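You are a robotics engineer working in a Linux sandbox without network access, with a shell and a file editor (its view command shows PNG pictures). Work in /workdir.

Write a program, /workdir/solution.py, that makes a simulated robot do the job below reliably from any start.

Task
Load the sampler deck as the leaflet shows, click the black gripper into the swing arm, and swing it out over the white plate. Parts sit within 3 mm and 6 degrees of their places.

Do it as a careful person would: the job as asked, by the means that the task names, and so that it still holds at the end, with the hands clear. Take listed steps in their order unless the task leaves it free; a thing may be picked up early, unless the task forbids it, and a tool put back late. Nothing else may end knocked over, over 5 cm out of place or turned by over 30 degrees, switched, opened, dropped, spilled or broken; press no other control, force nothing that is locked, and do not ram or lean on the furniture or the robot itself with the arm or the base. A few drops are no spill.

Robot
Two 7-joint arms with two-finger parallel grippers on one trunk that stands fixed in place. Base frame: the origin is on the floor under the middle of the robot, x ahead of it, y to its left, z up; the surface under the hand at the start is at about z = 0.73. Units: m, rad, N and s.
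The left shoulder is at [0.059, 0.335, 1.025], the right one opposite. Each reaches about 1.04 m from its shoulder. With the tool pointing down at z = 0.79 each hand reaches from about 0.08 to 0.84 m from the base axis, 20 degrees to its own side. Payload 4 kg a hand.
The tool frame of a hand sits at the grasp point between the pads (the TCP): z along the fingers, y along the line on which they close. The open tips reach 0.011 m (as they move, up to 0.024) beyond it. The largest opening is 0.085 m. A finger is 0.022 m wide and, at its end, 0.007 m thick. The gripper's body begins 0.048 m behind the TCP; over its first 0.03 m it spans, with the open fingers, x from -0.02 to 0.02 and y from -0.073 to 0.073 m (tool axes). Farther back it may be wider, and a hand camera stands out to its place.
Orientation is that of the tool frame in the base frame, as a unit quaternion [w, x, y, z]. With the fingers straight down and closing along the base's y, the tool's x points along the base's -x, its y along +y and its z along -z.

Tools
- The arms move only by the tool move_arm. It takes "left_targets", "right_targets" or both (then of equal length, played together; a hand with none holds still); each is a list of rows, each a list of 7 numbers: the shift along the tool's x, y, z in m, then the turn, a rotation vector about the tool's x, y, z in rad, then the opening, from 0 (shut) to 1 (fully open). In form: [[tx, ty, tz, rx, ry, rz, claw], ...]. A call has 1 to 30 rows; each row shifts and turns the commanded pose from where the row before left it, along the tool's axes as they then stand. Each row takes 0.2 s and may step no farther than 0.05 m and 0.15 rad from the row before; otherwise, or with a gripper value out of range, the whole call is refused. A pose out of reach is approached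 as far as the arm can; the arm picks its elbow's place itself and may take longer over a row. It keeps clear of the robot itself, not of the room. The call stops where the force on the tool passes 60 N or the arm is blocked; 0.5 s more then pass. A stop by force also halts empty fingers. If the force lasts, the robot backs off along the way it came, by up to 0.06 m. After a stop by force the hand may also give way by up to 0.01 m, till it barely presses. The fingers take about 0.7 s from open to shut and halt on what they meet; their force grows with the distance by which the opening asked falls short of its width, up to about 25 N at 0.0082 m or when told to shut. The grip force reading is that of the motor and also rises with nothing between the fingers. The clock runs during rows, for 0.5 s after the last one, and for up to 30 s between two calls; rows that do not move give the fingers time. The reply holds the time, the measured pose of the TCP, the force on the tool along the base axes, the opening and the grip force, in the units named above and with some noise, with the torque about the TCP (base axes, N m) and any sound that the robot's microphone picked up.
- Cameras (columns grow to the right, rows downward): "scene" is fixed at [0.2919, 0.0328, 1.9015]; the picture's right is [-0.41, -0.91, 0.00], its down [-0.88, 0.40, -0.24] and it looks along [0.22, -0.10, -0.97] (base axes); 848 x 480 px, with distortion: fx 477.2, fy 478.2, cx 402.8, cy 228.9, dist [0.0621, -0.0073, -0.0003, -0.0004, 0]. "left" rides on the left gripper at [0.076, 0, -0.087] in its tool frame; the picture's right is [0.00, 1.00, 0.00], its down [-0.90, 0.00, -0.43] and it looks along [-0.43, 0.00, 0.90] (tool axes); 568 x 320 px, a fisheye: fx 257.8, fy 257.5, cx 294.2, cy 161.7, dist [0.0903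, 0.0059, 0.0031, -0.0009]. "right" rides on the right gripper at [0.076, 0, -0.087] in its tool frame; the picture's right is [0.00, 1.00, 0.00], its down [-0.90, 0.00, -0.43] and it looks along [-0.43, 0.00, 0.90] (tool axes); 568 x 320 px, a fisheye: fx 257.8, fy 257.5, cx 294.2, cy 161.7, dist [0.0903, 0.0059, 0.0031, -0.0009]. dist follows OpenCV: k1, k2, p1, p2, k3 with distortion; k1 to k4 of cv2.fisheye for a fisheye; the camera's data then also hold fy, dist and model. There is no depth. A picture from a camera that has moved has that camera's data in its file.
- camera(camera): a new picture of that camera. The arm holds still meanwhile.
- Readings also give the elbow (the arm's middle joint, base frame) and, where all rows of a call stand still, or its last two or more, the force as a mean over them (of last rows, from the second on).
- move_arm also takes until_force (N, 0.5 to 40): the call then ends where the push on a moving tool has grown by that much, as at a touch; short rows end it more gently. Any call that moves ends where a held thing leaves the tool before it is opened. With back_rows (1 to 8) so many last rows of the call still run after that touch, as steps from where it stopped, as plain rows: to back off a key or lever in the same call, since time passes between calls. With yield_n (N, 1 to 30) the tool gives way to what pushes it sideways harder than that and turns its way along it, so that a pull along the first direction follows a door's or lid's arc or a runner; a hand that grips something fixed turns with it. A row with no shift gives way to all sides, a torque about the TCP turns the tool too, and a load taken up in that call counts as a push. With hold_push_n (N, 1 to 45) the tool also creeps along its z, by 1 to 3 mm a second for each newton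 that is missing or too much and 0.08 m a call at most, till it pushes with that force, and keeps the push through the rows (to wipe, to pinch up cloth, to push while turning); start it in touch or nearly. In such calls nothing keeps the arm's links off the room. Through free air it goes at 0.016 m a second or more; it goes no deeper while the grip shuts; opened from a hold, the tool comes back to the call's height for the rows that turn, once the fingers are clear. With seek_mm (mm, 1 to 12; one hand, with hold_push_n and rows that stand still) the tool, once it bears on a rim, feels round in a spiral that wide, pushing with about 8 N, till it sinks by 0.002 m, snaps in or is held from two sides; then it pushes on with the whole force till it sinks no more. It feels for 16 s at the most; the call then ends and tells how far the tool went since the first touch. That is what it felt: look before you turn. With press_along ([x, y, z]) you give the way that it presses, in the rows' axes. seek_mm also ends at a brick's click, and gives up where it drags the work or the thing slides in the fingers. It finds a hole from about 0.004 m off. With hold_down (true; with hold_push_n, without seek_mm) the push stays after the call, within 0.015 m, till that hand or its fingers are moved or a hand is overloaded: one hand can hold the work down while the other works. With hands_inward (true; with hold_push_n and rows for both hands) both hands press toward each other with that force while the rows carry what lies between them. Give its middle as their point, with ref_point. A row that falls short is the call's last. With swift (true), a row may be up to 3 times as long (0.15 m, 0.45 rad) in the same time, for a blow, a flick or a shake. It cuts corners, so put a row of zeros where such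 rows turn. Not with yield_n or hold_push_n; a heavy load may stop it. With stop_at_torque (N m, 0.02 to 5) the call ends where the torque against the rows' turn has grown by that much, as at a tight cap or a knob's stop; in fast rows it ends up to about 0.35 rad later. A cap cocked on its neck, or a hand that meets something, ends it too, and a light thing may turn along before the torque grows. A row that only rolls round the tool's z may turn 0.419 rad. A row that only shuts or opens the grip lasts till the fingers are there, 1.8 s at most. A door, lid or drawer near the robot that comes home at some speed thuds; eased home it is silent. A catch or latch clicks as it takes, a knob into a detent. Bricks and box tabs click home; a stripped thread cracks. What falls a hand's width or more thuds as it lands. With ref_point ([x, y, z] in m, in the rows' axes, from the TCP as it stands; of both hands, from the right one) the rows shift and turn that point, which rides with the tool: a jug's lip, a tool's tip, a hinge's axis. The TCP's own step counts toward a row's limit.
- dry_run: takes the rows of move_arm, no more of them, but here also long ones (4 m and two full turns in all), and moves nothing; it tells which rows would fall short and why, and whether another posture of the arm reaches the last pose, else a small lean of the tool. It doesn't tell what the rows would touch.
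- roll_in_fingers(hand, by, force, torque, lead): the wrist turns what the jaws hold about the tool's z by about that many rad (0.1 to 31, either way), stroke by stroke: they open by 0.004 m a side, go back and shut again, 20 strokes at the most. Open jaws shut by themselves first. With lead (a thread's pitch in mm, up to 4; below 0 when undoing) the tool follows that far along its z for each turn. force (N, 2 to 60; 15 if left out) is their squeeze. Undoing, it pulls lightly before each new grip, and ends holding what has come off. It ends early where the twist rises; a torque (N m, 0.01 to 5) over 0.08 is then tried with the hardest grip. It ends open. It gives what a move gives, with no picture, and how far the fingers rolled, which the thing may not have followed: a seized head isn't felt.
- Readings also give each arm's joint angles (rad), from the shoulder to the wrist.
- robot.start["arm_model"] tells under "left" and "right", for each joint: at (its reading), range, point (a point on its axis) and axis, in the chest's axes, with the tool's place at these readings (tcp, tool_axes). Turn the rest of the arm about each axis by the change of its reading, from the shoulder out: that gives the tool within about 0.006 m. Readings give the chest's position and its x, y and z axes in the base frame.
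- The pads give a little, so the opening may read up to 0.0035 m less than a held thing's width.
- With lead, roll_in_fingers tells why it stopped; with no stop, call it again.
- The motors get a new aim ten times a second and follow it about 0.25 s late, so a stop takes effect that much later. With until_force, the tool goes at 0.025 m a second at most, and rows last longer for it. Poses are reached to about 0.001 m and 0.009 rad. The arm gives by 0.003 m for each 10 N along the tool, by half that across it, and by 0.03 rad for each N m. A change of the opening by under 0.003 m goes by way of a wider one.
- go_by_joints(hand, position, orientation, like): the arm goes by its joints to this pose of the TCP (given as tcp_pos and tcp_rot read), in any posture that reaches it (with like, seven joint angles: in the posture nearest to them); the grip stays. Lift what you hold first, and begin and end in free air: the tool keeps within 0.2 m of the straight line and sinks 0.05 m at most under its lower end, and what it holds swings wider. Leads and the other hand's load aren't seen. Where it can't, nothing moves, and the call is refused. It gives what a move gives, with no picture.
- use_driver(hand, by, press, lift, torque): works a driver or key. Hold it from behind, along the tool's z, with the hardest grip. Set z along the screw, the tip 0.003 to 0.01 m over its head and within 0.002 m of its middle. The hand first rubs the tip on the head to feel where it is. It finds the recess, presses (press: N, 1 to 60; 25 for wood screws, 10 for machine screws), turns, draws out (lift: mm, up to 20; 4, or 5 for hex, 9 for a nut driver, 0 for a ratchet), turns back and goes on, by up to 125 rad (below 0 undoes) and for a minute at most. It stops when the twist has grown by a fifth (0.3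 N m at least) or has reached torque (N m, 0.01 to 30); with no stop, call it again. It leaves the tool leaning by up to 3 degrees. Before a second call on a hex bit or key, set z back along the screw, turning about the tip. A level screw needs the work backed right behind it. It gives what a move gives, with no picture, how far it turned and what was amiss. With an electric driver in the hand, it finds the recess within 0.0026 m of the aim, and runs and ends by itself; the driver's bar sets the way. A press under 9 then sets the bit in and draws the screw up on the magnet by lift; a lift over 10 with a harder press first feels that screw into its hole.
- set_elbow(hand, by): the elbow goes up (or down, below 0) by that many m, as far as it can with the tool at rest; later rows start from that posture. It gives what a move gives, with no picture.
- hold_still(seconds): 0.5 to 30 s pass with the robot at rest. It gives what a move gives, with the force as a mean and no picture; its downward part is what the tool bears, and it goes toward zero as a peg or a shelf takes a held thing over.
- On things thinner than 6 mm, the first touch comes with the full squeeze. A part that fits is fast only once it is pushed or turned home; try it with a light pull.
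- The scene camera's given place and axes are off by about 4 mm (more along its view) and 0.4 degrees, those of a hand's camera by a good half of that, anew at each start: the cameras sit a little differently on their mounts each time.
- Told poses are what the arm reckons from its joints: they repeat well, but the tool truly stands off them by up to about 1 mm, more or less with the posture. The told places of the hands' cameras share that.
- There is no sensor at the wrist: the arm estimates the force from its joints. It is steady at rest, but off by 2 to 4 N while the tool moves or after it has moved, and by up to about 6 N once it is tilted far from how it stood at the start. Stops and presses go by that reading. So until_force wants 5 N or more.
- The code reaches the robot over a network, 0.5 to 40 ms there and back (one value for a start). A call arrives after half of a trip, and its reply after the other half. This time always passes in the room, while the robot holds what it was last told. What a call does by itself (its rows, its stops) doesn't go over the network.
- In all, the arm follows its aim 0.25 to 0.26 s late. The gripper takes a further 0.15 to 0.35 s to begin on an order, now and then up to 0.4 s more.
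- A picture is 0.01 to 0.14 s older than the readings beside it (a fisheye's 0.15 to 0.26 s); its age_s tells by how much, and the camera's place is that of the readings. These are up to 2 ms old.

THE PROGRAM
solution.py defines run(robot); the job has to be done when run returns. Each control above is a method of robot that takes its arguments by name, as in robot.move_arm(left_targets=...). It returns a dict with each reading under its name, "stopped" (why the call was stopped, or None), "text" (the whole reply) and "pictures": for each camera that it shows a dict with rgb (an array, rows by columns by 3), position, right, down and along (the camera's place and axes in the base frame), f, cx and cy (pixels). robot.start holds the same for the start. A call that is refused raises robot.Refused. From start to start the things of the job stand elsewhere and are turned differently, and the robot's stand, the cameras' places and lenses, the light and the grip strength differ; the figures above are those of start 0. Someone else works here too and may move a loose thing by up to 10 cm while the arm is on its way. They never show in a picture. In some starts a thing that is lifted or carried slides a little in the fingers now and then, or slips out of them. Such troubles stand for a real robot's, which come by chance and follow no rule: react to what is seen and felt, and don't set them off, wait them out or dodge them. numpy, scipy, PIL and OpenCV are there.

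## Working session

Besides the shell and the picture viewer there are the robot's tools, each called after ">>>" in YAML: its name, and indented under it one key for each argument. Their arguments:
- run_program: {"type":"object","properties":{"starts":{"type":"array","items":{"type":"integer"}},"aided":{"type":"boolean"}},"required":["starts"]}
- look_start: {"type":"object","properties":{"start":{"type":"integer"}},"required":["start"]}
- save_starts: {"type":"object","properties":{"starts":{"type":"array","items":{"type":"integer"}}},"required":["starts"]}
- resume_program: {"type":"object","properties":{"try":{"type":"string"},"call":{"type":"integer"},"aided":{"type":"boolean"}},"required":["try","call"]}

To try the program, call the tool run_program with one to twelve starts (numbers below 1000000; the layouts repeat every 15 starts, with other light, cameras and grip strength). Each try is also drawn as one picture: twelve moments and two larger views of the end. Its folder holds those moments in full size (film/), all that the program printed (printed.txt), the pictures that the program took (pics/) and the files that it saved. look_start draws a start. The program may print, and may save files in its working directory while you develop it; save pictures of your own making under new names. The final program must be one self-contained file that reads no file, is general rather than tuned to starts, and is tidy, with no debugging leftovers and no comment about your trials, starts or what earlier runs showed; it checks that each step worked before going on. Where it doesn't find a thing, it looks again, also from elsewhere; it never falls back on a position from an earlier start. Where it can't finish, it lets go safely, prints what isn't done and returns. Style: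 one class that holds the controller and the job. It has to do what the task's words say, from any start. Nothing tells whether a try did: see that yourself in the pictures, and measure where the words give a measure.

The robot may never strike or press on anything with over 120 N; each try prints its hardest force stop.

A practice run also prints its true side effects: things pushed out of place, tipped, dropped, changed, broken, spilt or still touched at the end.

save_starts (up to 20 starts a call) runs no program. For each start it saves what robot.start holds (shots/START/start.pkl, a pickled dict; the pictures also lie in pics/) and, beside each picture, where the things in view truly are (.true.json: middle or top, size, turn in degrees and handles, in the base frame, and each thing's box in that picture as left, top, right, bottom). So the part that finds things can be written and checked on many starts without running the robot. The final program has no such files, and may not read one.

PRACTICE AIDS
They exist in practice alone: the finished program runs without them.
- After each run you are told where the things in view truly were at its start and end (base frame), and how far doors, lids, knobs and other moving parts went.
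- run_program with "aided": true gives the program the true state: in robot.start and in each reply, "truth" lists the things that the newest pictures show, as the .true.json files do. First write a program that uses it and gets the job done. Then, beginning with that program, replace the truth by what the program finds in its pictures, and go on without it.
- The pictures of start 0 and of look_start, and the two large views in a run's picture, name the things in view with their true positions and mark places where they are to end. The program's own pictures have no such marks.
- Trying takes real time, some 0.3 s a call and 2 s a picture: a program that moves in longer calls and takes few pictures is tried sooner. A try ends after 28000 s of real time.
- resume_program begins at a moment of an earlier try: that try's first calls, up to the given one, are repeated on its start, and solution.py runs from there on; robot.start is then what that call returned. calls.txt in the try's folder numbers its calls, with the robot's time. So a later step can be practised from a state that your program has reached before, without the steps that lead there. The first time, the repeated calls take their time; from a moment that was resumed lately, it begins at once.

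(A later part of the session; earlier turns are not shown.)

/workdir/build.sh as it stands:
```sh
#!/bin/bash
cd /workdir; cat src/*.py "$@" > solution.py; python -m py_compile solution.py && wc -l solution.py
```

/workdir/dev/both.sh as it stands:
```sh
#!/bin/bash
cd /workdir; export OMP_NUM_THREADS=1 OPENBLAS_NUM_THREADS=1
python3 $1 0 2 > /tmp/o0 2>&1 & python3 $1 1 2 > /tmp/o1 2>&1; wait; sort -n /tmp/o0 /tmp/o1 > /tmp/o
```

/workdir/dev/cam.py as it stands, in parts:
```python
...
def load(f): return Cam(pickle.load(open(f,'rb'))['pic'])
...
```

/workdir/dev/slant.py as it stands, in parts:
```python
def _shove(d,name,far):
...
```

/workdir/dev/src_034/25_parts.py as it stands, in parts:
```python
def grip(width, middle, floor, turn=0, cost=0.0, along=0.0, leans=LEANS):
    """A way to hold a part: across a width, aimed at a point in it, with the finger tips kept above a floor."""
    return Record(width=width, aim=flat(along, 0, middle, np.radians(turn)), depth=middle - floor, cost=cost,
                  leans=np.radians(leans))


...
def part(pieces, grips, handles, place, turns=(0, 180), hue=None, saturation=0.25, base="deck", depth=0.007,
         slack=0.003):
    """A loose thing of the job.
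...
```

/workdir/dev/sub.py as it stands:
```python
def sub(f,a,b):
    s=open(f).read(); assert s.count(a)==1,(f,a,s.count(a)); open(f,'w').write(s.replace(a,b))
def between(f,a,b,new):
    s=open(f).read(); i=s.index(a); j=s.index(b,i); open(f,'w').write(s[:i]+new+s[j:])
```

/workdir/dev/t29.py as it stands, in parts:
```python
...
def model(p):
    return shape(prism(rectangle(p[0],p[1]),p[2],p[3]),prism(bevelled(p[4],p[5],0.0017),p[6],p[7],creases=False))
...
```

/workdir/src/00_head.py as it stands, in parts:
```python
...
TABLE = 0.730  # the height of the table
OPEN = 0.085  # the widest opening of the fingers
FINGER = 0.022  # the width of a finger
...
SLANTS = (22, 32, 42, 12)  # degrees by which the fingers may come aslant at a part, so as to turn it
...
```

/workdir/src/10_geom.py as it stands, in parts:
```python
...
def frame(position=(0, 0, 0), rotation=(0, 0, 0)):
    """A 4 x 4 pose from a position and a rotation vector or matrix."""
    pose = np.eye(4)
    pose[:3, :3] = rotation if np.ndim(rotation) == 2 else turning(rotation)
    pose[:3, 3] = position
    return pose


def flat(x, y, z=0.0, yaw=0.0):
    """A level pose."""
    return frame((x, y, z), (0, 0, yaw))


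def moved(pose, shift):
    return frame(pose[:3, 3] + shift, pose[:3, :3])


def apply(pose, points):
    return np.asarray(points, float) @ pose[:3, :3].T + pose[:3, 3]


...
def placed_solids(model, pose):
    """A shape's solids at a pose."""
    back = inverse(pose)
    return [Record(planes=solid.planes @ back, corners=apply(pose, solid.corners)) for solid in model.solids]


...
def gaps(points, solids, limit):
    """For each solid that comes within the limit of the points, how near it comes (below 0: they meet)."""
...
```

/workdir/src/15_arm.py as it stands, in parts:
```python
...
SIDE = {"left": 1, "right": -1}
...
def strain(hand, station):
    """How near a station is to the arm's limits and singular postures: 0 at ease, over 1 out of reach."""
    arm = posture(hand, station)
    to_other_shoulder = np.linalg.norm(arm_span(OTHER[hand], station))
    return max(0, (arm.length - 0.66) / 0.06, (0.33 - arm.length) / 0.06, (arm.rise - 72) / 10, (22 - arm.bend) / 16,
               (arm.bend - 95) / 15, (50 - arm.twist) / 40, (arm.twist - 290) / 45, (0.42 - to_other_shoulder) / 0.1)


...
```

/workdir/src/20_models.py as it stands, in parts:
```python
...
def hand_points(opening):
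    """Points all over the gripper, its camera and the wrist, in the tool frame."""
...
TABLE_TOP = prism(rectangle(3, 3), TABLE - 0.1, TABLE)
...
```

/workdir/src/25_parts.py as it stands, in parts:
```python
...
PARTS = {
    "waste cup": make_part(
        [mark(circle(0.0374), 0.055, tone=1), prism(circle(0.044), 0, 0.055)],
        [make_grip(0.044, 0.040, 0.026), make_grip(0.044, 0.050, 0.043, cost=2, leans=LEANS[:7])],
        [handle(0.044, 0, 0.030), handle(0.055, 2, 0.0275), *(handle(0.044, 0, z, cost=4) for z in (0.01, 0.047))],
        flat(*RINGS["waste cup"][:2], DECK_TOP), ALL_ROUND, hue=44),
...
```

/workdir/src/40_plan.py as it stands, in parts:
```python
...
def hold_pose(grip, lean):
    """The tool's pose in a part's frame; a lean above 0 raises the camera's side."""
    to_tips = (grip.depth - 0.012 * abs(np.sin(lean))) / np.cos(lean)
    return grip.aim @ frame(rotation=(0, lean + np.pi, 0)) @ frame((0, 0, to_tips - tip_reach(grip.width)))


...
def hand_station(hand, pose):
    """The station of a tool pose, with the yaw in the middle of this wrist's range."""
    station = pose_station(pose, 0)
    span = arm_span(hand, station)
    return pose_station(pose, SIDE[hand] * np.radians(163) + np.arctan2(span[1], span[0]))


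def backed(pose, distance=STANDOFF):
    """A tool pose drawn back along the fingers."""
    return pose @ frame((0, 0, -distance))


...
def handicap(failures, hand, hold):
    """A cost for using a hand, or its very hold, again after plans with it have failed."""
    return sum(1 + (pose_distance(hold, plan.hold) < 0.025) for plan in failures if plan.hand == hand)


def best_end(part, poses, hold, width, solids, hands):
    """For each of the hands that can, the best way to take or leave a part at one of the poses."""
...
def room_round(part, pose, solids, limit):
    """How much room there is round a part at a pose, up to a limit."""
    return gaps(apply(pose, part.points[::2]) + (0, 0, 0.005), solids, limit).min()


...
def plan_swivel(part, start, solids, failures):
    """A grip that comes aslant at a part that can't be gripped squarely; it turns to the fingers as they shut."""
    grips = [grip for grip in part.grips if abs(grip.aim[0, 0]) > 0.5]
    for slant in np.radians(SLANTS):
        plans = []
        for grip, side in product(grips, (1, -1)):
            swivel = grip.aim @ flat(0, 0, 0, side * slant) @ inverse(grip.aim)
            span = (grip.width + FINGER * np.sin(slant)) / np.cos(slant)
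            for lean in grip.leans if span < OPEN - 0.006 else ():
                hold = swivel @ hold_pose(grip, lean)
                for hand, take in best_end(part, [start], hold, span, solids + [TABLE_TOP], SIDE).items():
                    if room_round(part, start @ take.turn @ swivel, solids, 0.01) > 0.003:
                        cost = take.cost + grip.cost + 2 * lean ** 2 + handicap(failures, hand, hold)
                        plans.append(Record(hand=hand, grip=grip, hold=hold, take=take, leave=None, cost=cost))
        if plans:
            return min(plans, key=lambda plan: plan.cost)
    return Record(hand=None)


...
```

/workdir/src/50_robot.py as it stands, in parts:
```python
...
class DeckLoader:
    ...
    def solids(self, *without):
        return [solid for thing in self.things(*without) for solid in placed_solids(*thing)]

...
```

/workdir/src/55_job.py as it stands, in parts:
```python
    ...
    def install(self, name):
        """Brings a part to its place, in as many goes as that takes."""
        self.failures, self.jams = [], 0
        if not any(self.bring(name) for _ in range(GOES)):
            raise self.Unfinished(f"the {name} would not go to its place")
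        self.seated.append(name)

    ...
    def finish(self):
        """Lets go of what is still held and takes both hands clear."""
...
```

```bash
cd /workdir && python - <<'EOF'
exec(open('dev/sub.py').read())
sub('src/40_plan.py',"if abs(grip.aim[0, 0]) > 0.5]","if abs(grip.aim[0, 0]) > 0.5 and grip.cost < 2]")
EOF
cat > dev/t49.py <<'EOF'
exec(open('/workdir/dev/lib.py').read())
sh=np.array([0.059,-0.335,TABLE])
for n in ['assay plate','blue trough','tip rack','tube block','plate cover','black gripper'][int(sys.argv[1])::2]:
    P=PARTS[n]; print(n)
    for r in (0.74,0.76,0.78,0.80,0.82,0.84,0.86,0.88):
        row=''
        for a in range(0,91,5):
            p=frame(sh)@flat(r,0,0,np.radians(90-a))
            sq=any(best_end(P,[p],hold_pose(g,l),g.width,[TABLE_TOP],['right']) for g in P.grips for l in g.leans)
            row+='.' if sq else 's' if plan_swivel(P,p,[],[]).hand else 'X'
        print('  ',r,row,flush=True)
EOF
dev/both.sh dev/t49.py; cat /tmp/o0 /tmp/o1
```

```text
assay plate
   0.74 sss................
   0.76 ssss...............
   0.78 sssss..............
   0.8 ssssss.............
   0.82 Xsssss.............
   0.84 XXsssss............
   0.86 XXssssss...........
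   0.88 XXXssssss..........
tip rack
   0.74 sss................
   0.76 ssss...............
   0.78 sssss..............
   0.8 ssssss.............
   0.82 Xsssss.............
   0.84 XXsssss............
   0.86 XXssssss...........
   0.88 XXXssssss..........
plate cover
   0.74 ...................
   0.76 ...................
   0.78 ...................
   0.8 ...................
   0.82 ...................
   0.84 ...................
   0.86 ...................
   0.88 ...................
blue trough
   0.74 sss................
   0.76 ssss...............
   0.78 sssss..............
   0.8 ssssss.............
   0.82 ssssss.............
   0.84 sssssss............
   0.86 Xsssssss...........
   0.88 Xssssssss..........
tube block
   0.74 sss................
   0.76 ssss...............
   0.78 sssss..............
   0.8 ssssss.............
   0.82 ssssss.............
   0.84 sssssss............
   0.86 Xsssssss...........
   0.88 Xssssssss..........
black gripper
   0.74 ...................
   0.76 ...................
   0.78 ...................
   0.8 ...................
   0.82 ...................
   0.84 ...................
   0.86 ...................
   0.88 ...................
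```

```bash
cd /workdir && python - <<'EOF'
exec(open('dev/sub.py').read())
between('dev/slant.py',"        for i,name in enumerate(","        d.finish()","""        for name,far in (('assay plate',0.80),('orange trough',0.825),('tip rack',0.795)):
            d.failures=[]
            _shove(d,name,far)
            d.install(name)
""")
EOF
./build.sh dev/hooks.py dev/slant.py
```

```text
2006 solution.py
```

>>> run_program:
  starts: [13,24,8]
  aided: true

```text
start 13: the program ran to its end; ended at 237 s after 136 calls; force stops 0; side effects: none; picture: runs/046_start13/film.png
truly, at the start (base frame, m): tip rack middle [0.417, 0.267, 0.757], turned -141.0 degrees; tube block middle [0.373, -0.079, 0.745], turned -36.0 degrees; blue trough middle [0.393, 0.139, 0.751], turned 125.0 degrees; orange trough middle [0.742, 0.365, 0.751], turned 57.0 degrees; assay plate middle [0.386, -0.344, 0.739], turned 100.0 degrees; plate cover middle [0.568, -0.386, 0.741], turned -107.0 degrees; dye vial middle [0.552, -0.294, 0.761], turned -40.0 degrees; waste cup middle [0.835, -0.378, 0.757], turned -91.0 degrees; red cryo tube middle [0.594, 0.242, 0.762], turned 149.0 degrees; yellow cryo tube middle [0.545, 0.278, 0.762], turned 96.0 degrees; green cryo tube middle [0.55, 0.169, 0.762], turned 162.0 degrees; purple cryo tube middle [0.856, 0.217, 0.762], turned -124.0 degrees; plate gripper middle [0.46, -0.211, 0.782], turned 49.0 degrees; swing arm middle [0.655, -0.2, 0.849], turned to 0.0 degrees (shut 0.0, open 90.0)
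truly, at the end (base frame, m): tip rack middle [0.417, 0.267, 0.757], turned -141.0 degrees; tube block middle [0.373, -0.079, 0.745], turned -36.0 degrees; blue trough middle [0.393, 0.139, 0.751], turned 125.0 degrees; orange trough middle [0.742, 0.365, 0.751], turned 57.0 degrees; assay plate middle [0.853, -0.417, 0.739], turned -6.0 degrees; plate cover middle [0.568, -0.386, 0.741], turned -107.0 degrees; dye vial middle [0.647, -0.019, 0.773], turned 5.0 degrees; waste cup middle [0.647, 0.066, 0.77], turned -47.0 degrees; red cryo tube middle [0.594, 0.242, 0.762], turned 149.0 degrees; yellow cryo tube middle [0.545, 0.278, 0.762], turned 96.0 degrees; green cryo tube middle [0.55, 0.169, 0.762], turned 162.0 degrees; purple cryo tube middle [0.856, 0.217, 0.762], turned -124.0 degrees; plate gripper middle [0.46, -0.211, 0.782], turned 49.0 degrees; roller middle [0.495, -0.501, 0.742], turned -90.0 degrees; roller middle [0.495, -0.543, 0.742], turned -90.0 degrees; swing arm middle [0.655, -0.2, 0.849], turned to 0.0 degrees (shut 0.0, open 90.0)
truly, parts that move: swing arm turns from 0 (shut) to 90 (open) degrees: 0 at the start, 0 to 0 on the way, 0 at the end
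Setback with the assay plate: it can't be gripped.
Setback with the assay plate: it can't be gripped.
Setback with the assay plate: it can't be gripped.
.bring(name) for _ in range(GOES)):
           ~~~^^^^^^^^^^^^^^^^^^^^^^^^^^^^^^^^^^^^^^^
  File "solution.py", line 1808, in <genexpr>
    if not any(self.bring(name) for _ in range(GOES)):
               ~~~~~~~~~~^^^^^^
  File "solution.py", line 1802, in bring
    raise self.Unfinished(f"no grip was found for the {name}")
<run_path>.DeckLoader.Unfinished: no grip was found for the assay plate

start 24: the program ran to its end; ended at 247 s after 136 calls; force stops 0; side effects: none; picture: runs/046_start24/film.png
truly, at the start (base frame, m): tip rack middle [0.368, 0.121, 0.757], turned -71.0 degrees; tube block middle [0.616, 0.373, 0.745], turned 177.0 degrees; blue trough middle [0.448, 0.299, 0.751], turned 19.0 degrees; orange trough middle [0.786, 0.457, 0.751], turned 138.0 degrees; assay plate middle [0.583, -0.295, 0.739], turned -74.0 degrees; plate cover middle [0.647, -0.199, 0.741], turned -85.0 degrees; dye vial middle [0.367, -0.298, 0.761], turned 27.0 degrees; waste cup middle [0.824, -0.259, 0.757], turned -82.0 degrees; red cryo tube middle [0.696, 0.14, 0.762], turned 127.0 degrees; yellow cryo tube middle [0.528, 0.281, 0.762], turned 143.0 degrees; green cryo tube middle [0.859, 0.286, 0.762], turned 169.0 degrees; purple cryo tube middle [0.634, 0.233, 0.762], turned 41.0 degrees; plate gripper middle [0.38, -0.122, 0.782], turned -73.0 degrees; swing arm middle [0.655, -0.1, 0.849], turned to 0.0 degrees (shut 0.0, open 90.0); roller middle [0.495, -0.401, 0.742], turned -90.0 degrees; cryo tube stand middle [0.74, 0.325, 0.742], turned -90.0 degrees
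truly, at the end (base frame, m): tip rack middle [0.368, 0.121, 0.757], turned -71.0 degrees; tube block middle [0.616, 0.373, 0.745], turned 177.0 degrees; blue trough middle [0.448, 0.299, 0.751], turned 19.0 degrees; orange trough middle [0.786, 0.457, 0.751], turned 138.0 degrees; assay plate middle [0.86, -0.293, 0.739], turned -177.0 degrees; plate cover middle [0.647, -0.199, 0.741], turned -85.0 degrees; dye vial middle [0.647, 0.081, 0.773], turned -48.0 degrees; waste cup middle [0.646, 0.165, 0.77], turned -112.0 degrees; red cryo tube middle [0.696, 0.14, 0.762], turned 127.0 degrees; yellow cryo tube middle [0.528, 0.281, 0.762], turned 143.0 degrees; green cryo tube middle [0.859, 0.286, 0.762], turned 169.0 degrees; purple cryo tube middle [0.634, 0.233, 0.762], turned 41.0 degrees; plate gripper middle [0.38, -0.122, 0.782], turned -73.0 degrees; roller middle [0.495, -0.401, 0.742], turned -90.0 degrees; roller middle [0.495, -0.443, 0.742], turned -90.0 degrees; swing arm middle [0.655, -0.1, 0.849], turned to 0.0 degrees (shut 0.0, open 90.0)
truly, parts that move: swing arm turns from 0 (shut) to 90 (open) degrees: 0 at the start, 0 to 0 on the way, 0 at the end
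Setback with the assay plate: it can't be gripped.
Setback with the assay plate: it can't be gripped.
Setback with the assay plate: it can't be gripped.
.bring(name) for _ in range(GOES)):
           ~~~^^^^^^^^^^^^^^^^^^^^^^^^^^^^^^^^^^^^^^^
  File "solution.py", line 1808, in <genexpr>
    if not any(self.bring(name) for _ in range(GOES)):
               ~~~~~~~~~~^^^^^^
  File "solution.py", line 1802, in bring
    raise self.Unfinished(f"no grip was found for the {name}")
<run_path>.DeckLoader.Unfinished: no grip was found for the assay plate

start 8: the program ran to its end; ended at 240 s after 136 calls; force stops 0; side effects: none; picture: runs/046_start8/film.png
truly, at the start (base frame, m): tip rack middle [0.723, 0.379, 0.757], turned -101.0 degrees; tube block middle [0.459, 0.171, 0.745], turned -7.0 degrees; blue trough middle [0.392, 0.007, 0.751], turned -113.0 degrees; orange trough middle [0.533, 0.298, 0.751], turned 147.0 degrees; assay plate middle [0.548, -0.398, 0.739], turned -119.0 degrees; plate cover middle [0.619, -0.292, 0.741], turned -79.0 degrees; dye vial middle [0.699, -0.377, 0.761], turned 149.0 degrees; waste cup middle [0.871, -0.341, 0.757], turned 152.0 degrees; red cryo tube middle [0.318, 0.218, 0.762], turned -137.0 degrees; yellow cryo tube middle [0.714, -0.081, 0.762], turned -178.0 degrees; green cryo tube middle [0.882, 0.231, 0.762], turned 98.0 degrees; purple cryo tube middle [0.651, 0.152, 0.762], turned 7.0 degrees; plate gripper middle [0.391, -0.169, 0.782], turned 36.0 degrees; swing arm middle [0.655, -0.2, 0.849], turned to 0.0 degrees (shut 0.0, open 90.0); deck leaflet middle [0.844, -0.068, 0.863], turned -90.0 degrees; roller middle [0.495, -0.501, 0.742], turned -90.0 degrees
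truly, at the end (base frame, m): tip rack middle [0.723, 0.379, 0.757], turned -101.0 degrees; tube block middle [0.459, 0.171, 0.745], turned -7.0 degrees; blue trough middle [0.392, 0.007, 0.751], turned -113.0 degrees; orange trough middle [0.533, 0.298, 0.751], turned 147.0 degrees; assay plate middle [0.855, -0.42, 0.739], turned 174.0 degrees; plate cover middle [0.619, -0.292, 0.741], turned -79.0 degrees; dye vial middle [0.648, -0.02, 0.773], turned -106.0 degrees; waste cup middle [0.647, 0.066, 0.77], turned 122.0 degrees; red cryo tube middle [0.318, 0.218, 0.762], turned -137.0 degrees; yellow cryo tube middle [0.714, -0.081, 0.762], turned -178.0 degrees; green cryo tube middle [0.882, 0.231, 0.762], turned 98.0 degrees; purple cryo tube middle [0.651, 0.152, 0.762], turned 7.0 degrees; plate gripper middle [0.391, -0.169, 0.782], turned 36.0 degrees; roller middle [0.495, -0.501, 0.742], turned -90.0 degrees; roller middle [0.495, -0.543, 0.742], turned -90.0 degrees; swing arm middle [0.655, -0.2, 0.849], turned to 0.0 degrees (shut 0.0, open 90.0)
truly, parts that move: swing arm turns from 0 (shut) to 90 (open) degrees: 0 at the start, 0 to 0 on the way, 0 at the end
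Setback with the assay plate: it can't be gripped.
Setback with the assay plate: it can't be gripped.
Setback with the assay plate: it can't be gripped.
.bring(name) for _ in range(GOES)):
           ~~~^^^^^^^^^^^^^^^^^^^^^^^^^^^^^^^^^^^^^^^
  File "solution.py", line 1808, in <genexpr>
    if not any(self.bring(name) for _ in range(GOES)):
               ~~~~~~~~~~^^^^^^
  File "solution.py", line 1802, in bring
    raise self.Unfinished(f"no grip was found for the {name}")
<run_path>.DeckLoader.Unfinished: no grip was found for the assay plate
```

```bash
cd /workdir && cp dev/final_041.py solution.py; for s in 13 24 8; do echo "--- $s"; grep "=====\|######\|SETBACK\|astray\|no spot\|STOP\|\] grip" runs/046_start$s/log.txt | cut -c1-150 ; done
```

```text
--- 13
[26 32s] ===== waste cup right w 0.044 turn 0 final lean 20 cost 1.0 [60.0, 60.0]
[32 62s] grip F[-1.1, 1.3, 1.2] op0.044 g30.6
[41 78s] ===== dye vial right w 0.028 turn 0 final lean 10 cost 0.9 [44.0, 44.0]
[46 89s] grip F[-2.0, 1.5, 1.1] op0.0281 g31.2
[55 101s] ===== assay plate right w 0.054 turn 0 RELAY lean -0 cost 2.0 [70.0, 70.0]
[60 111s] grip F[-2.0, 0.2, -0.4] op0.054 g30.6
[79 155s] astray assay plate m 0.88 [853.5, -416.9, 729.0] up 1.00 TRUE-est [0, 0, 1] tilt 0
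[79 155s] ###### shoved assay plate r 0.799 crosswise by 0
[79 155s] note assay plate SETBACK it can't be gripped
[85 169s] astray assay plate m 0.87 [853.2, -416.9, 729.0] up 1.00 TRUE-est [0, 0, 1] tilt 0
[85 169s] note assay plate SETBACK it can't be gripped
[91 184s] astray assay plate m 0.89 [853.3, -416.9, 729.0] up 1.00 TRUE-est [0, 0, 1] tilt 0
[110 201s] astray assay plate m 0.87 [853.4, -416.9, 729.0] up 1.00 TRUE-est [0, 0, 1] tilt 0
[110 201s] note assay plate SETBACK it can't be gripped
[117 218s] astray assay plate m 0.89 [853.2, -416.9, 729.0] up 1.00 TRUE-est [0, 0, 1] tilt 0
[136 237s] astray assay plate m 0.87 [853.3, -417.1, 729.0] up 1.00 TRUE-est [0, 0, 1] tilt 0
--- 24
[26 32s] ===== waste cup right w 0.044 turn 0 final lean 30 cost 1.3 [60.0, 60.0]
[32 63s] grip F[-0.3, 0.9, -0.7] op0.0437 g31.8
[41 79s] ===== dye vial right w 0.028 turn 0 final lean 10 cost 0.9 [44.0, 44.0]
[46 92s] grip F[-0.5, 1.4, -0.6] op0.0275 g31.5
[55 110s] ===== assay plate right w 0.054 turn 0 RELAY lean -0 cost 1.8 [70.0, 70.0]
[60 120s] grip F[-1.3, 0.0, -0.7] op0.054 g31.4
[79 162s] astray assay plate m 0.83 [861.0, -293.0, 729.0] up 1.00 TRUE-est [-1, 0, 1] tilt 0
[79 162s] ###### shoved assay plate r 0.803 crosswise by -0
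[79 162s] note assay plate SETBACK it can't be gripped
[85 177s] astray assay plate m 0.82 [861.1, -292.9, 729.0] up 1.00 TRUE-est [-1, 0, 1] tilt 0
[85 177s] note assay plate SETBACK it can't be gripped
[91 192s] astray assay plate m 0.82 [861.1, -292.9, 729.0] up 1.00 TRUE-est [-1, 0, 1] tilt 0
[110 211s] astray assay plate m 0.79 [861.7, -292.4, 729.0] up 1.00 TRUE-est [-2, -1, 1] tilt 0
[110 211s] note assay plate SETBACK it can't be gripped
[117 228s] astray assay plate m 0.82 [861.1, -292.9, 729.0] up 1.00 TRUE-est [-1, 0, 1] tilt 0
[136 247s] astray assay plate m 0.79 [861.8, -292.5, 729.0] up 1.00 TRUE-est [-2, 0, 1] tilt 0
--- 8
[26 32s] ===== waste cup right w 0.044 turn 0 final lean 30 cost 1.4 [60.0, 60.0]
[32 63s] grip F[-1.9, -1.6, 0.0] op0.044 g30.9
[41 79s] ===== dye vial right w 0.028 turn 0 final lean 10 cost 0.9 [44.0, 44.0]
[46 90s] grip F[0.3, -0.9, -0.7] op0.0276 g31.2
[55 105s] ===== assay plate right w 0.054 turn 0 RELAY lean -0 cost 1.8 [70.0, 70.0]
[60 118s] grip F[0.7, -1.0, -1.1] op0.0539 g30.6
[79 159s] astray assay plate m 0.87 [855.0, -419.2, 729.0] up 1.00 TRUE-est [0, -1, 1] tilt 0
[79 159s] ###### shoved assay plate r 0.800 crosswise by 0
[79 159s] note assay plate SETBACK it can't be gripped
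[85 173s] astray assay plate m 0.87 [855.0, -419.3, 729.0] up 1.00 TRUE-est [0, -1, 1] tilt 0
[85 173s] note assay plate SETBACK it can't be gripped
[91 188s] astray assay plate m 0.87 [854.8, -419.3, 729.0] up 1.00 TRUE-est [0, -1, 1] tilt 0
[110 207s] astray assay plate m 0.82 [855.1, -419.1, 729.0] up 1.00 TRUE-est [0, -1, 1] tilt 0
[110 207s] note assay plate SETBACK it can't be gripped
[117 223s] astray assay plate m 0.88 [854.9, -419.1, 729.0] up 1.00 TRUE-est [0, -1, 1] tilt 0
[136 240s] astray assay plate m 0.82 [855.0, -419.1, 729.0] up 1.00 TRUE-est [0, -1, 1] tilt 0
```

```bash
cd /workdir && cat > dev/t50.py <<'EOF'
exec(open('/workdir/dev/lib.py').read())
for run in ('046_start13','046_start24'):
    fs=sorted(glob.glob(f'/workdir/runs/{run}/v*.pkl'))
    d=next(d for d in (pickle.load(open(f,'rb')) for f in fs[::-1]) if 'assay plate' in d['poses']) if 0 else pickle.load(open(fs[-1],'rb'))
    L=object.__new__(DeckLoader); L.poses=d['poses']; t=d['truth']['assay plate']; start=flat(*t['centre'][:2],.729,np.radians(t['yaw']+90))
    P=PARTS['assay plate']; solids=L.solids('assay plate'); print(run,t['centre'],L.poses['leaflet'][:3,3])
    for sl in (22,27,32):
      for side in (1,-1):
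        for grip in P.grips[:3]:
          out=[]
          for lean in grip.leans:
            for turn in P.turns:
                slant=np.radians(sl); swivel=grip.aim@flat(0,0,0,side*slant)@inverse(grip.aim); span=(grip.width+FINGER*np.sin(slant))/np.cos(slant)
                tool=start@flat(0,0,0,turn)@swivel@hold_pose(grip,lean); raised=moved(tool,(0,0,.019)); sweep=[tool,backed(tool,.035),backed(tool)]
                st=max(strain('right',hand_station('right',p)) for p in (tool,raised,backed(tool)))
                if st<1.2:
                    op=min(span+.009,OPEN); g=lambda S:gaps(np.concatenate([apply(p,hand_points(round(op,3))) for p in sweep]),S,.018).min()*1000
                    out.append(f'l{np.degrees(lean):.0f} s{st:.2f} o{g(solids):.0f} t{g([TABLE_TOP]):.0f} p{g(placed_solids(P.model,start)):.0f}')
          if out: print(' ',sl*side,round(grip.aim[0,3],3),out)
EOF
python dev/t50.py
```

```text
046_start13 [0.853, -0.417, 0.739] [ 0.7524 -0.0858  0.73  ]
  27 0.0 ['l38 s1.16 o-5 t9 p0', 'l-38 s1.16 o-22 t9 p0', 'l46 s1.07 o-19 t8 p-1', 'l-46 s1.07 o-31 t8 p-1', 'l54 s1.05 o-31 t7 p-2']
  27 0.022 ['l-38 s1.07 o-14 t9 p0', 'l46 s1.19 o-32 t8 p2', 'l-46 s0.97 o-23 t8 p-1', 'l54 s1.18 o-39 t7 p1']
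  27 -0.022 ['l38 s1.07 o15 t9 p0', 'l46 s0.97 o-0 t8 p-1', 'l-46 s1.19 o-35 t8 p2', 'l54 s0.93 o-16 t7 p-2']
  -27 0.0 ['l38 s1.15 o-22 t9 p0', 'l-38 s1.15 o-20 t9 p0', 'l46 s1.06 o-30 t8 p-1', 'l-46 s1.06 o-30 t8 p-1', 'l54 s1.04 o-38 t7 p-2']
  -27 0.022 ['l-38 s1.06 o-20 t9 p0', 'l46 s1.17 o-42 t8 p2', 'l-46 s0.96 o-27 t8 p-1', 'l54 s1.16 o-48 t7 p1']
  -27 -0.022 ['l38 s1.06 o-4 t9 p0', 'l46 s0.96 o-19 t8 p-1', 'l-46 s1.17 o-42 t8 p2', 'l54 s0.92 o-27 t7 p-2']
  32 0.0 ['l30 s1.09 o11 t11 p1', 'l-30 s1.09 o-3 t11 p1', 'l38 s0.88 o-4 t10 p-0', 'l-38 s0.88 o-10 t10 p-0', 'l46 s0.74 o-14 t9 p-2', 'l-46 s0.74 o-19 t9 p-2', 'l54 s0.67 o-24 t8 p-4']
  32 0.022 ['l30 s1.16 o-7 t11 p2', 'l-30 s1.02 o1 t11 p1', 'l38 s0.97 o-20 t10 p3', 'l-38 s0.79 o-6 t10 p-0', 'l46 s0.85 o-29 t9 p3', 'l-46 s0.63 o-15 t9 p-2', 'l54 s0.79 o-36 t8 p2']
  32 -0.022 ['l30 s1.02 o18 t11 p1', 'l-30 s1.16 o-8 t11 p2', 'l38 s0.79 o14 t10 p-0', 'l-38 s0.97 o-20 t10 p3', 'l46 s0.63 o-3 t9 p-2', 'l-46 s0.85 o-29 t9 p3', 'l54 s0.55 o-11 t8 p-4']
  -32 0.0 ['l30 s1.08 o-9 t11 p1', 'l-30 s1.08 o-9 t11 p1', 'l38 s0.86 o-18 t10 p-0', 'l-38 s0.86 o-18 t10 p-0', 'l46 s0.72 o-26 t9 p-2', 'l-46 s0.72 o-26 t9 p-2', 'l54 s0.65 o-32 t8 p-4']
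  -32 0.022 ['l30 s1.15 o-23 t11 p2', 'l-30 s1.01 o-5 t11 p1', 'l38 s0.96 o-32 t10 p3', 'l-38 s0.78 o-10 t10 p-0', 'l46 s0.83 o-39 t9 p3', 'l-46 s0.62 o-16 t9 p-2', 'l54 s0.78 o-44 t8 p2']
  -32 -0.022 ['l30 s1.01 o12 t11 p1', 'l-30 s1.15 o-23 t11 p2', 'l38 s0.78 o-3 t10 p-0', 'l-38 s0.96 o-32 t10 p3', 'l46 s0.62 o-13 t9 p-2', 'l-46 s0.83 o-37 t9 p3', 'l54 s0.54 o-20 t8 p-4']
046_start24 [0.86, -0.293, 0.739] [0.7486 0.0124 0.73  ]
  27 0.0 ['l46 s1.13 o-46 t8 p-1', 'l-46 s1.13 o-46 t8 p-1', 'l54 s1.10 o-52 t7 p-2']
  27 0.022 ['l-38 s1.13 o-30 t9 p0', 'l-46 s1.03 o-37 t8 p-1']
  27 -0.022 ['l38 s1.13 o-24 t9 p0', 'l46 s1.03 o-34 t8 p-1', 'l54 s0.99 o-42 t7 p-2']
  -27 0.0 ['l46 s1.13 o-19 t8 p-1', 'l-46 s1.13 o-42 t8 p-1', 'l54 s1.10 o-33 t7 p-2']
  -27 0.022 ['l-38 s1.13 o-22 t9 p0', 'l-46 s1.03 o-30 t8 p-1']
  -27 -0.022 ['l38 s1.13 o7 t9 p0', 'l46 s1.03 o-2 t8 p-1', 'l54 s0.99 o-13 t7 p-2']
  32 0.0 ['l30 s1.15 o-25 t11 p1', 'l-30 s1.15 o-24 t11 p1', 'l38 s0.93 o-35 t10 p-0', 'l-38 s0.93 o-35 t10 p-0', 'l46 s0.79 o-42 t9 p-2', 'l-46 s0.79 o-42 t9 p-2', 'l54 s0.72 o-48 t8 p-4']
  32 0.022 ['l-30 s1.08 o-16 t11 p1', 'l38 s1.03 o-48 t10 p3', 'l-38 s0.85 o-20 t10 p-0', 'l46 s0.90 o-55 t9 p3', 'l-46 s0.69 o-29 t9 p-2', 'l54 s0.85 o-57 t8 p2']
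  32 -0.022 ['l30 s1.08 o-8 t11 p1', 'l38 s0.85 o-20 t10 p-0', 'l-38 s1.03 o-46 t10 p3', 'l46 s0.69 o-29 t9 p-2', 'l-46 s0.90 o-55 t9 p3', 'l54 s0.61 o-36 t8 p-4']
  -32 0.0 ['l30 s1.15 o12 t11 p1', 'l-30 s1.15 o-16 t11 p1', 'l38 s0.93 o-3 t10 p-0', 'l-38 s0.93 o-26 t10 p-0', 'l46 s0.79 o-19 t9 p-2', 'l-46 s0.79 o-34 t9 p-2', 'l54 s0.72 o-33 t8 p-4']
  -32 0.022 ['l-30 s1.08 o-3 t11 p1', 'l38 s1.03 o-25 t10 p3', 'l-38 s0.85 o-13 t10 p-0', 'l46 s0.90 o-36 t9 p3', 'l-46 s0.69 o-22 t9 p-2', 'l54 s0.85 o-44 t8 p2']
  -32 -0.022 ['l30 s1.08 o18 t11 p1', 'l38 s0.85 o16 t10 p-0', 'l-38 s1.03 o-34 t10 p3', 'l46 s0.69 o3 t9 p-2', 'l-46 s0.90 o-42 t9 p3', 'l54 s0.61 o-11 t8 p-4']
```

```bash
cd /workdir && python - <<'EOF'
exec(open('dev/sub.py').read())
between('src/40_plan.py',"def plan_swivel","def way_up",'''def plan_swivel(part, start, solids, failures):
    """A grip that comes aslant at a part that can't be gripped squarely; it turns to the fingers as they shut."""
    width, end = part.grips[0].width, part.model.corners[:, 0].max()
    deep_grips = [grip for grip in part.grips if grip.width == width and grip.depth == part.grips[0].depth]
    for slant in np.radians(SLANTS):
        span = (width + FINGER * np.sin(slant)) / np.cos(slant)
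        grips = [grip for grip in deep_grips if abs(grip.aim[0, 3]) + span / 2 * np.sin(slant) < end + 0.004]
        plans = []
        for grip, side in product(grips, (1, -1)) if span < OPEN - 0.006 else ():
            swivel = grip.aim @ flat(0, 0, 0, side * slant) @ inverse(grip.aim)
            for lean in grip.leans:
                hold = swivel @ hold_pose(grip, lean)
                for hand, take in best_end(part, [start], hold, span, solids + [TABLE_TOP], SIDE).items():
                    if room_round(part, start @ take.turn @ swivel, solids, 0.01) > 0.003:
                        cost = take.cost + grip.cost + 2 * lean ** 2 + handicap(failures, hand, hold)
                        plans.append(Record(hand=hand, grip=grip, hold=hold, take=take, leave=None, cost=cost))
        if plans:
            return min(plans, key=lambda plan: plan.cost)
    return Record(hand=None)


''')
between('dev/slant.py',"        for name,far in","            d.failures","        for name,far in (('assay plate',0.785),('orange trough',0.805),('tip rack',0.78)):\n")
EOF
SEEDS="[0,8,23,55,59,75,78]" dev/both.sh dev/t46.py; cat /tmp/o | tail -7; ./build.sh dev/hooks.py dev/slant.py
```

```text
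0 0 ['orange trough:swivel22 r0.780 c4'] 34s
8 8 ['orange trough:swivel-22 r0.748 c2'] 30s
23 8 ['assay plate:swivel22 r0.775 c2', 'assay plate:swivel22 r0.775 c2'] 31s
55 10 ['assay plate:room(plate cover)', 'assay plate:NOPLAN[0.174, -0.314]'] 31s
59 14 ['orange trough:room(green tube)', 'orange trough:swivel22 r0.774 c5'] 45s
75 0 ['orange trough:swivel22 r0.816 c4'] 38s
78 3 ['plate cover:swivel22 r0.842 c2'] 34s
2008 solution.py
```

>>> run_program:
  starts: [28,39,23]
  aided: true

```text
start 28: the program ran to its end; ended at 384 s after 185 calls; force stops 0; side effects: none; picture: runs/047_start28/film.png
truly, at the start (base frame, m): tip rack middle [0.417, 0.267, 0.757], turned -141.0 degrees; tube block middle [0.373, -0.079, 0.745], turned -36.0 degrees; blue trough middle [0.392, 0.14, 0.751], turned 125.0 degrees; orange trough middle [0.742, 0.365, 0.751], turned 57.0 degrees; assay plate middle [0.387, -0.344, 0.739], turned 100.0 degrees; plate cover middle [0.568, -0.385, 0.741], turned -107.0 degrees; dye vial middle [0.552, -0.294, 0.761], turned -40.0 degrees; waste cup middle [0.835, -0.378, 0.757], turned -91.0 degrees; red cryo tube middle [0.594, 0.242, 0.762], turned 149.0 degrees; yellow cryo tube middle [0.545, 0.279, 0.762], turned 96.0 degrees; green cryo tube middle [0.55, 0.169, 0.762], turned 162.0 degrees; purple cryo tube middle [0.856, 0.217, 0.762], turned -124.0 degrees; plate gripper middle [0.46, -0.211, 0.782], turned 49.0 degrees; swing arm middle [0.655, -0.2, 0.849], turned to 0.0 degrees (shut 0.0, open 90.0); deck leaflet middle [0.849, -0.078, 0.863], turned -85.0 degrees; roller middle [0.495, -0.501, 0.742], turned -90.0 degrees
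truly, at the end (base frame, m): tip rack middle [0.837, -0.396, 0.757], turned 176.0 degrees; tube block middle [0.373, -0.079, 0.745], turned -36.0 degrees; blue trough middle [0.392, 0.14, 0.751], turned 125.0 degrees; orange trough middle [0.545, -0.102, 0.763], turned 90.0 degrees; assay plate middle [0.545, -0.175, 0.751], turned -90.0 degrees; plate cover middle [0.568, -0.385, 0.741], turned -107.0 degrees; dye vial middle [0.648, -0.02, 0.773], turned 53.0 degrees; waste cup middle [0.647, 0.065, 0.77], turned -47.0 degrees; red cryo tube middle [0.594, 0.242, 0.762], turned 149.0 degrees; yellow cryo tube middle [0.545, 0.279, 0.762], turned 96.0 degrees; green cryo tube middle [0.55, 0.169, 0.762], turned 162.0 degrees; purple cryo tube middle [0.856, 0.217, 0.762], turned -124.0 degrees; plate gripper middle [0.46, -0.211, 0.782], turned 49.0 degrees; roller middle [0.495, -0.501, 0.742], turned -90.0 degrees; roller middle [0.495, -0.543, 0.742], turned -90.0 degrees; swing arm middle [0.655, -0.2, 0.849], turned to 0.0 degrees (shut 0.0, open 90.0)
truly, parts that move: swing arm turns from 0 (shut) to 90 (open) degrees: 0 at the start, 0 to 0 on the way, 0 at the end
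Setback with the assay plate: stopped in row 7 (right hand): the held thing left the tool; the commanded pose is now the measured one.
Setback with the tip rack: it can't be gripped.
Setback with the tip rack: it can't be gripped.
Setback with the tip rack: it can't be gripped.
elf.bring(name) for _ in range(GOES)):
           ~~~^^^^^^^^^^^^^^^^^^^^^^^^^^^^^^^^^^^^^^^
  File "solution.py", line 1810, in <genexpr>
    if not any(self.bring(name) for _ in range(GOES)):
               ~~~~~~~~~~^^^^^^
  File "solution.py", line 1804, in bring
    raise self.Unfinished(f"no grip was found for the {name}")
<run_path>.DeckLoader.Unfinished: no grip was found for the tip rack

start 39: the program ran to its end; ended at 246 s after 136 calls; force stops 0; side effects: none; picture: runs/047_start39/film.png
truly, at the start (base frame, m): tip rack middle [0.368, 0.121, 0.757], turned -71.0 degrees; tube block middle [0.616, 0.373, 0.745], turned 177.0 degrees; blue trough middle [0.448, 0.299, 0.751], turned 19.0 degrees; orange trough middle [0.786, 0.457, 0.751], turned 138.0 degrees; assay plate middle [0.583, -0.295, 0.739], turned -74.0 degrees; plate cover middle [0.647, -0.199, 0.741], turned -85.0 degrees; dye vial middle [0.367, -0.298, 0.761], turned 27.0 degrees; waste cup middle [0.824, -0.259, 0.757], turned -82.0 degrees; red cryo tube middle [0.696, 0.14, 0.762], turned 127.0 degrees; yellow cryo tube middle [0.528, 0.281, 0.762], turned 143.0 degrees; green cryo tube middle [0.859, 0.286, 0.762], turned 169.0 degrees; purple cryo tube middle [0.634, 0.233, 0.762], turned 41.0 degrees; plate gripper middle [0.38, -0.122, 0.782], turned -73.0 degrees; swing arm middle [0.655, -0.1, 0.849], turned to 0.0 degrees (shut 0.0, open 90.0); cryo tube stand middle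 [0.74, 0.325, 0.742], turned -90.0 degrees; green fitting middle [0.398, 0.63, 0.736], turned 0.0 degrees
truly, at the end (base frame, m): tip rack middle [0.368, 0.121, 0.757], turned -71.0 degrees; tube block middle [0.616, 0.373, 0.745], turned 177.0 degrees; blue trough middle [0.448, 0.299, 0.751], turned 19.0 degrees; orange trough middle [0.786, 0.457, 0.751], turned 138.0 degrees; assay plate middle [0.844, -0.295, 0.739], turned -177.0 degrees; plate cover middle [0.647, -0.199, 0.741], turned -85.0 degrees; dye vial middle [0.648, 0.081, 0.773], turned -48.0 degrees; waste cup middle [0.647, 0.165, 0.77], turned -112.0 degrees; red cryo tube middle [0.696, 0.14, 0.762], turned 127.0 degrees; yellow cryo tube middle [0.528, 0.281, 0.762], turned 143.0 degrees; green cryo tube middle [0.859, 0.286, 0.762], turned 169.0 degrees; purple cryo tube middle [0.634, 0.233, 0.762], turned 41.0 degrees; plate gripper middle [0.38, -0.122, 0.782], turned -73.0 degrees; roller middle [0.495, -0.401, 0.742], turned -90.0 degrees; roller middle [0.495, -0.443, 0.742], turned -90.0 degrees; swing arm middle [0.655, -0.1, 0.849], turned to 0.0 degrees (shut 0.0, open 90.0)
truly, parts that move: swing arm turns from 0 (shut) to 90 (open) degrees: 0 at the start, 0 to 0 on the way, 0 at the end
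Setback with the assay plate: it can't be gripped.
Setback with the assay plate: it can't be gripped.
Setback with the assay plate: it can't be gripped.
.bring(name) for _ in range(GOES)):
           ~~~^^^^^^^^^^^^^^^^^^^^^^^^^^^^^^^^^^^^^^^
  File "solution.py", line 1810, in <genexpr>
    if not any(self.bring(name) for _ in range(GOES)):
               ~~~~~~~~~~^^^^^^
  File "solution.py", line 1804, in bring
    raise self.Unfinished(f"no grip was found for the {name}")
<run_path>.DeckLoader.Unfinished: no grip was found for the assay plate

start 23: the program ran to its end; ended at 823 s after 373 calls; force stops 0; side effects: none; picture: runs/047_start23/film.png
truly, at the start (base frame, m): tip rack middle [0.723, 0.379, 0.757], turned -101.0 degrees; tube block middle [0.459, 0.171, 0.745], turned -7.0 degrees; blue trough middle [0.392, 0.007, 0.751], turned -113.0 degrees; orange trough middle [0.533, 0.298, 0.751], turned 147.0 degrees; assay plate middle [0.548, -0.398, 0.739], turned -119.0 degrees; plate cover middle [0.619, -0.292, 0.741], turned -79.0 degrees; dye vial middle [0.699, -0.377, 0.761], turned 149.0 degrees; waste cup middle [0.871, -0.341, 0.757], turned 152.0 degrees; red cryo tube middle [0.318, 0.217, 0.762], turned -137.0 degrees; yellow cryo tube middle [0.714, -0.081, 0.762], turned -178.0 degrees; green cryo tube middle [0.882, 0.231, 0.762], turned 98.0 degrees; purple cryo tube middle [0.651, 0.152, 0.762], turned 7.0 degrees; plate gripper middle [0.391, -0.169, 0.782], turned 36.0 degrees; swing arm middle [0.655, -0.2, 0.849], turned to 0.0 degrees (shut 0.0, open 90.0); cryo tube stand middle [0.74, 0.225, 0.742], turned -90.0 degrees; roller middle [0.495, -0.501, 0.742], turned -90.0 degrees
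truly, at the end (base frame, m): tip rack middle [0.545, 0.075, 0.769], turned -90.0 degrees; tube block middle [0.459, 0.171, 0.745], turned -7.0 degrees; blue trough middle [0.392, 0.007, 0.751], turned -113.0 degrees; orange trough middle [0.545, -0.102, 0.763], turned 90.0 degrees; assay plate middle [0.545, -0.175, 0.751], turned -90.0 degrees; plate cover middle [0.619, -0.292, 0.741], turned -79.0 degrees; dye vial middle [0.647, -0.02, 0.773], turned -167.0 degrees; waste cup middle [0.647, 0.065, 0.77], turned 123.0 degrees; red cryo tube middle [0.318, 0.217, 0.762], turned -137.0 degrees; yellow cryo tube middle [0.714, -0.081, 0.762], turned -178.0 degrees; green cryo tube middle [0.882, 0.231, 0.762], turned 98.0 degrees; purple cryo tube middle [0.651, 0.152, 0.762], turned 7.0 degrees; plate gripper middle [0.391, -0.169, 0.782], turned 36.0 degrees; green fitting middle [0.398, 0.53, 0.736], turned 0.0 degrees; roller middle [0.495, -0.543, 0.742], turned -90.0 degrees; roller middle [0.495, -0.585, 0.742], turned -90.0 degrees
truly, parts that move: swing arm turns from 0 (shut) to 90 (open) degrees: 0 at the start, 0 to 0 on the way, 0 at the end
Setback with the orange trough: stopped in row 30 (right hand): the held thing left the tool; the commanded pose is now the measured one.
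Setback with the orange trough: it is not where it was.
```

```bash
cd /workdir && cp dev/final_041.py solution.py; for s in 28 39 23; do echo "--- $s"; grep "=====\|######\|SETBACK\|astray\|no spot\|STOP\|\] grip" runs/047_start$s/log.txt | cut -c1-150 | tail -n +5; done
```

```text
--- 28
[55 102s] no spot for assay plate
[55 102s] ===== assay plate right w 0.054 turn 0 final lean -0 cost 2.5 [70.0, 70.0]
[61 115s] grip F[-2.0, -2.0, 0.0] op0.0541 g20.1
[64 116s]     STOP stopped in row 7 (right hand): the held thing left the tool; the commanded pose is now the measured one
[64 120s] note assay plate SETBACK stopped in row 7 (right hand): the held thing left the tool; the commanded pose is now the measured one
[72 134s] astray assay plate m 0.78 [388.8, -345.4, 729.0] up 1.00 TRUE-est [-1, 0, 1] tilt 0
[72 134s] ===== assay plate right w 0.054 turn 0 final lean -10 cost 4.4 [70.0, 70.0]
[77 146s] grip F[-1.7, 0.2, 0.2] op0.0541 g20.1
[88 167s] no spot for orange trough
[88 167s] ===== orange trough left w 0.028 turn 0 final lean -0 cost 1.4 [44.0, 44.0]
[94 186s] grip F[0.0, -0.9, 1.1] op0.0279 g19.9
[103 201s] ===== tip rack right w 0.05 turn 0 RELAY lean 10 cost 1.3 [66.0, 66.0]
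[109 217s] grip F[-1.9, -1.6, 0.3] op0.05 g19.7
[128 263s] astray tip rack m 0.69 [837.5, -396.3, 729.5] up 1.00 TRUE-est [-1, 0, 0] tilt 0
[128 263s] ###### shoved tip rack r 0.781 crosswise by 0
[128 263s] note tip rack SETBACK it can't be gripped
[134 284s] astray tip rack m 0.71 [837.9, -396.2, 729.4] up 1.00 TRUE-est [-1, 0, 0] tilt 0
[134 284s] note tip rack SETBACK it can't be gripped
[140 306s] astray tip rack m 0.72 [837.1, -396.2, 729.4] up 1.00 TRUE-est [-1, 0, 0] tilt 0
[159 328s] astray tip rack m 0.60 [838.9, -396.5, 730.0] up 1.00 TRUE-est [-2, 0, 0] tilt 0
[159 328s] note tip rack SETBACK it can't be gripped
[166 360s] astray tip rack m 0.68 [837.2, -396.1, 729.3] up 1.00 TRUE-est [-1, 0, 0] tilt 0
[185 384s] astray tip rack m 0.66 [839.0, -396.1, 733.0] up 1.00 TRUE-est [-1, 0, -3] tilt 0
--- 39
[55 110s] ===== assay plate right w 0.054 turn 0 RELAY lean -0 cost 1.8 [70.0, 70.0]
[60 120s] grip F[-1.6, 1.5, 0.1] op0.054 g28.6
[79 161s] astray assay plate m 0.89 [844.1, -295.5, 729.0] up 1.00 TRUE-est [0, 0, 1] tilt 0
[79 161s] ###### shoved assay plate r 0.786 crosswise by -0
[79 161s] note assay plate SETBACK it can't be gripped
[85 176s] astray assay plate m 0.89 [844.0, -295.7, 729.0] up 1.00 TRUE-est [0, 1, 1] tilt 0
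[85 176s] note assay plate SETBACK it can't be gripped
[91 192s] astray assay plate m 0.88 [844.0, -295.5, 729.0] up 1.00 TRUE-est [0, 0, 1] tilt 0
[110 210s] astray assay plate m 0.83 [844.5, -295.0, 729.0] up 1.00 TRUE-est [-1, 0, 1] tilt 0
[110 210s] note assay plate SETBACK it can't be gripped
[117 228s] astray assay plate m 0.88 [844.0, -295.6, 729.0] up 1.00 TRUE-est [0, 1, 1] tilt 0
[136 246s] astray assay plate m 0.85 [844.5, -294.7, 729.0] up 1.00 TRUE-est [0, 0, 1] tilt 0
--- 23
[58 106s] ===== assay plate right w 0.054 turn 0 RELAY lean -0 cost 1.8 [70.0, 70.0]
[63 118s] grip F[-1.1, 1.3, -0.4] op0.0541 g21.2
[82 159s] astray assay plate m 0.87 [838.5, -415.6, 729.0] up 1.00 TRUE-est [1, 0, 1] tilt 0
[82 159s] ###### shoved assay plate r 0.784 crosswise by 1
[82 159s] ===== SWIVEL assay plate right w 0.054 cost 6.1 83.1
[87 170s] grip F[-1.2, 1.8, 1.8] op0.0577 g20.5
[95 188s] astray assay plate m 0.88 [826.4, -409.7, 729.0] up 1.00 TRUE-est [1, 0, 1] tilt 0
[95 188s] ===== SWIVEL assay plate right w 0.054 cost 1.9 83.1
[100 200s] grip F[-2.6, 2.1, 1.4] op0.0551 g20.3
[108 218s] astray assay plate m 0.87 [829.0, -412.2, 729.0] up 1.00 TRUE-est [0, -1, 1] tilt 0
[108 218s] ===== assay plate right w 0.054 turn 0 RELAY lean 30 cost 4.7 [70.0, 70.0]
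[113 230s] grip F[-1.5, 3.3, -0.2] op0.0541 g20.9
[122 249s] ===== assay plate right w 0.054 turn 0 final lean -10 cost 2.4 [70.0, 70.0]
[129 266s] grip F[-1.5, 1.3, 0.6] op0.0541 g21.0
[139 286s] ===== orange trough right w 0.028 turn 0 RELAY lean 20 cost 1.6 [44.0, 44.0]
[144 299s] grip F[0.5, 1.9, -0.2] op0.0281 g21.0
[165 349s] astray orange trough m 0.83 [860.3, -419.5, 729.0] up 1.00 TRUE-est [1, -1, 0] tilt 0
[165 349s] ###### shoved orange trough r 0.806 crosswise by -0
[165 349s] ===== SWIVEL orange trough right w 0.028 cost 4.3 73.5
[170 362s] grip F[-2.7, 1.9, 1.7] op0.0281 g21.0
[178 380s] astray orange trough m 0.73 [882.6, -427.6, 729.0] up 1.00 TRUE-est [0, 0, 0] tilt 0
[178 380s] ===== orange trough right w 0.028 turn 0 RELAY lean 38 cost 4.0 [44.0, 44.0]
[183 392s] grip F[-2.2, 3.2, -0.2] op0.0281 g20.4
[186 393s]     STOP stopped in row 30 (right hand): the held thing left the tool; the commanded pose is now the measured one
[186 407s] note orange trough SETBACK stopped in row 30 (right hand): the held thing left the tool; the commanded pose is now the measured one
[195 426s] astray orange trough m 0.74 [541.5, 263.8, 744.1] up 0.01 TRUE-est [0, -1, 0] tilt 90
[195 426s] ===== orange trough left w 0.043 turn 0 RELAY lean 90 cost 3.2 [59.0, 59.0]
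[198 452s] note orange trough SETBACK it is not where it was
[206 467s] astray orange trough m 0.79 [551.5, 221.2, 743.8] up -0.00 TRUE-est [1, 0, 0] tilt 90
[225 489s] astray orange trough m 0.65 [541.6, 263.5, 743.8] up 0.05 TRUE-est [0, 0, -1] tilt 90
[225 489s] ===== orange trough left w 0.043 turn 0 RELAY lean 90 cost 4.2 [59.0, 59.0]
[231 533s] grip F[0.9, -1.6, 0.2] op0.0421 g20.1
[240 549s] ===== orange trough left w 0.028 turn 0 RELAY lean 60 cost 4.2 [44.0, 44.0]
[247 568s] grip F[2.1, -2.2, -2.2] op0.0281 g20.9
[264 599s] astray orange trough m 0.75 [553.8, 301.1, 772.5] up -1.00 TRUE-est [0, -1, 0] tilt 180
[283 621s] astray orange trough m 0.60 [554.1, 301.1, 773.1] up -1.00 TRUE-est [0, -1, 0] tilt 180
[283 621s] ===== orange trough left w 0.028 turn 0 RELAY lean -126 cost 5.2 [44.0, 44.0]
[290 662s] grip F[3.3, -1.1, -1.1] op0.0281 g20.4
[298 675s] ===== orange trough left w 0.028 turn 0 RELAY lean 60 cost 3.7 [44.0, 44.0]
[304 697s] grip F[3.3, -0.6, 0.3] op0.0281 g20.6
[323 734s] astray orange trough m 0.73 [553.7, 315.4, 729.2] up 1.00 TRUE-est [1, 0, 0] tilt 0
[342 758s] astray orange trough m 0.74 [554.2, 315.2, 730.3] up 1.00 TRUE-est [0, 0, -1] tilt 0
[342 758s] ===== orange trough left w 0.028 turn 0 final lean -0 cost 2.0 [44.0, 44.0]
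[348 781s] grip F[1.0, -0.8, -0.1] op0.0281 g20.3
[357 794s] no spot for tip rack
[357 794s] ===== tip rack left w 0.05 turn 0 final lean 10 cost 2.7 [59.0, 66.0]
[362 806s] grip F[2.1, -0.2, 1.2] op0.0499 g21.1
```

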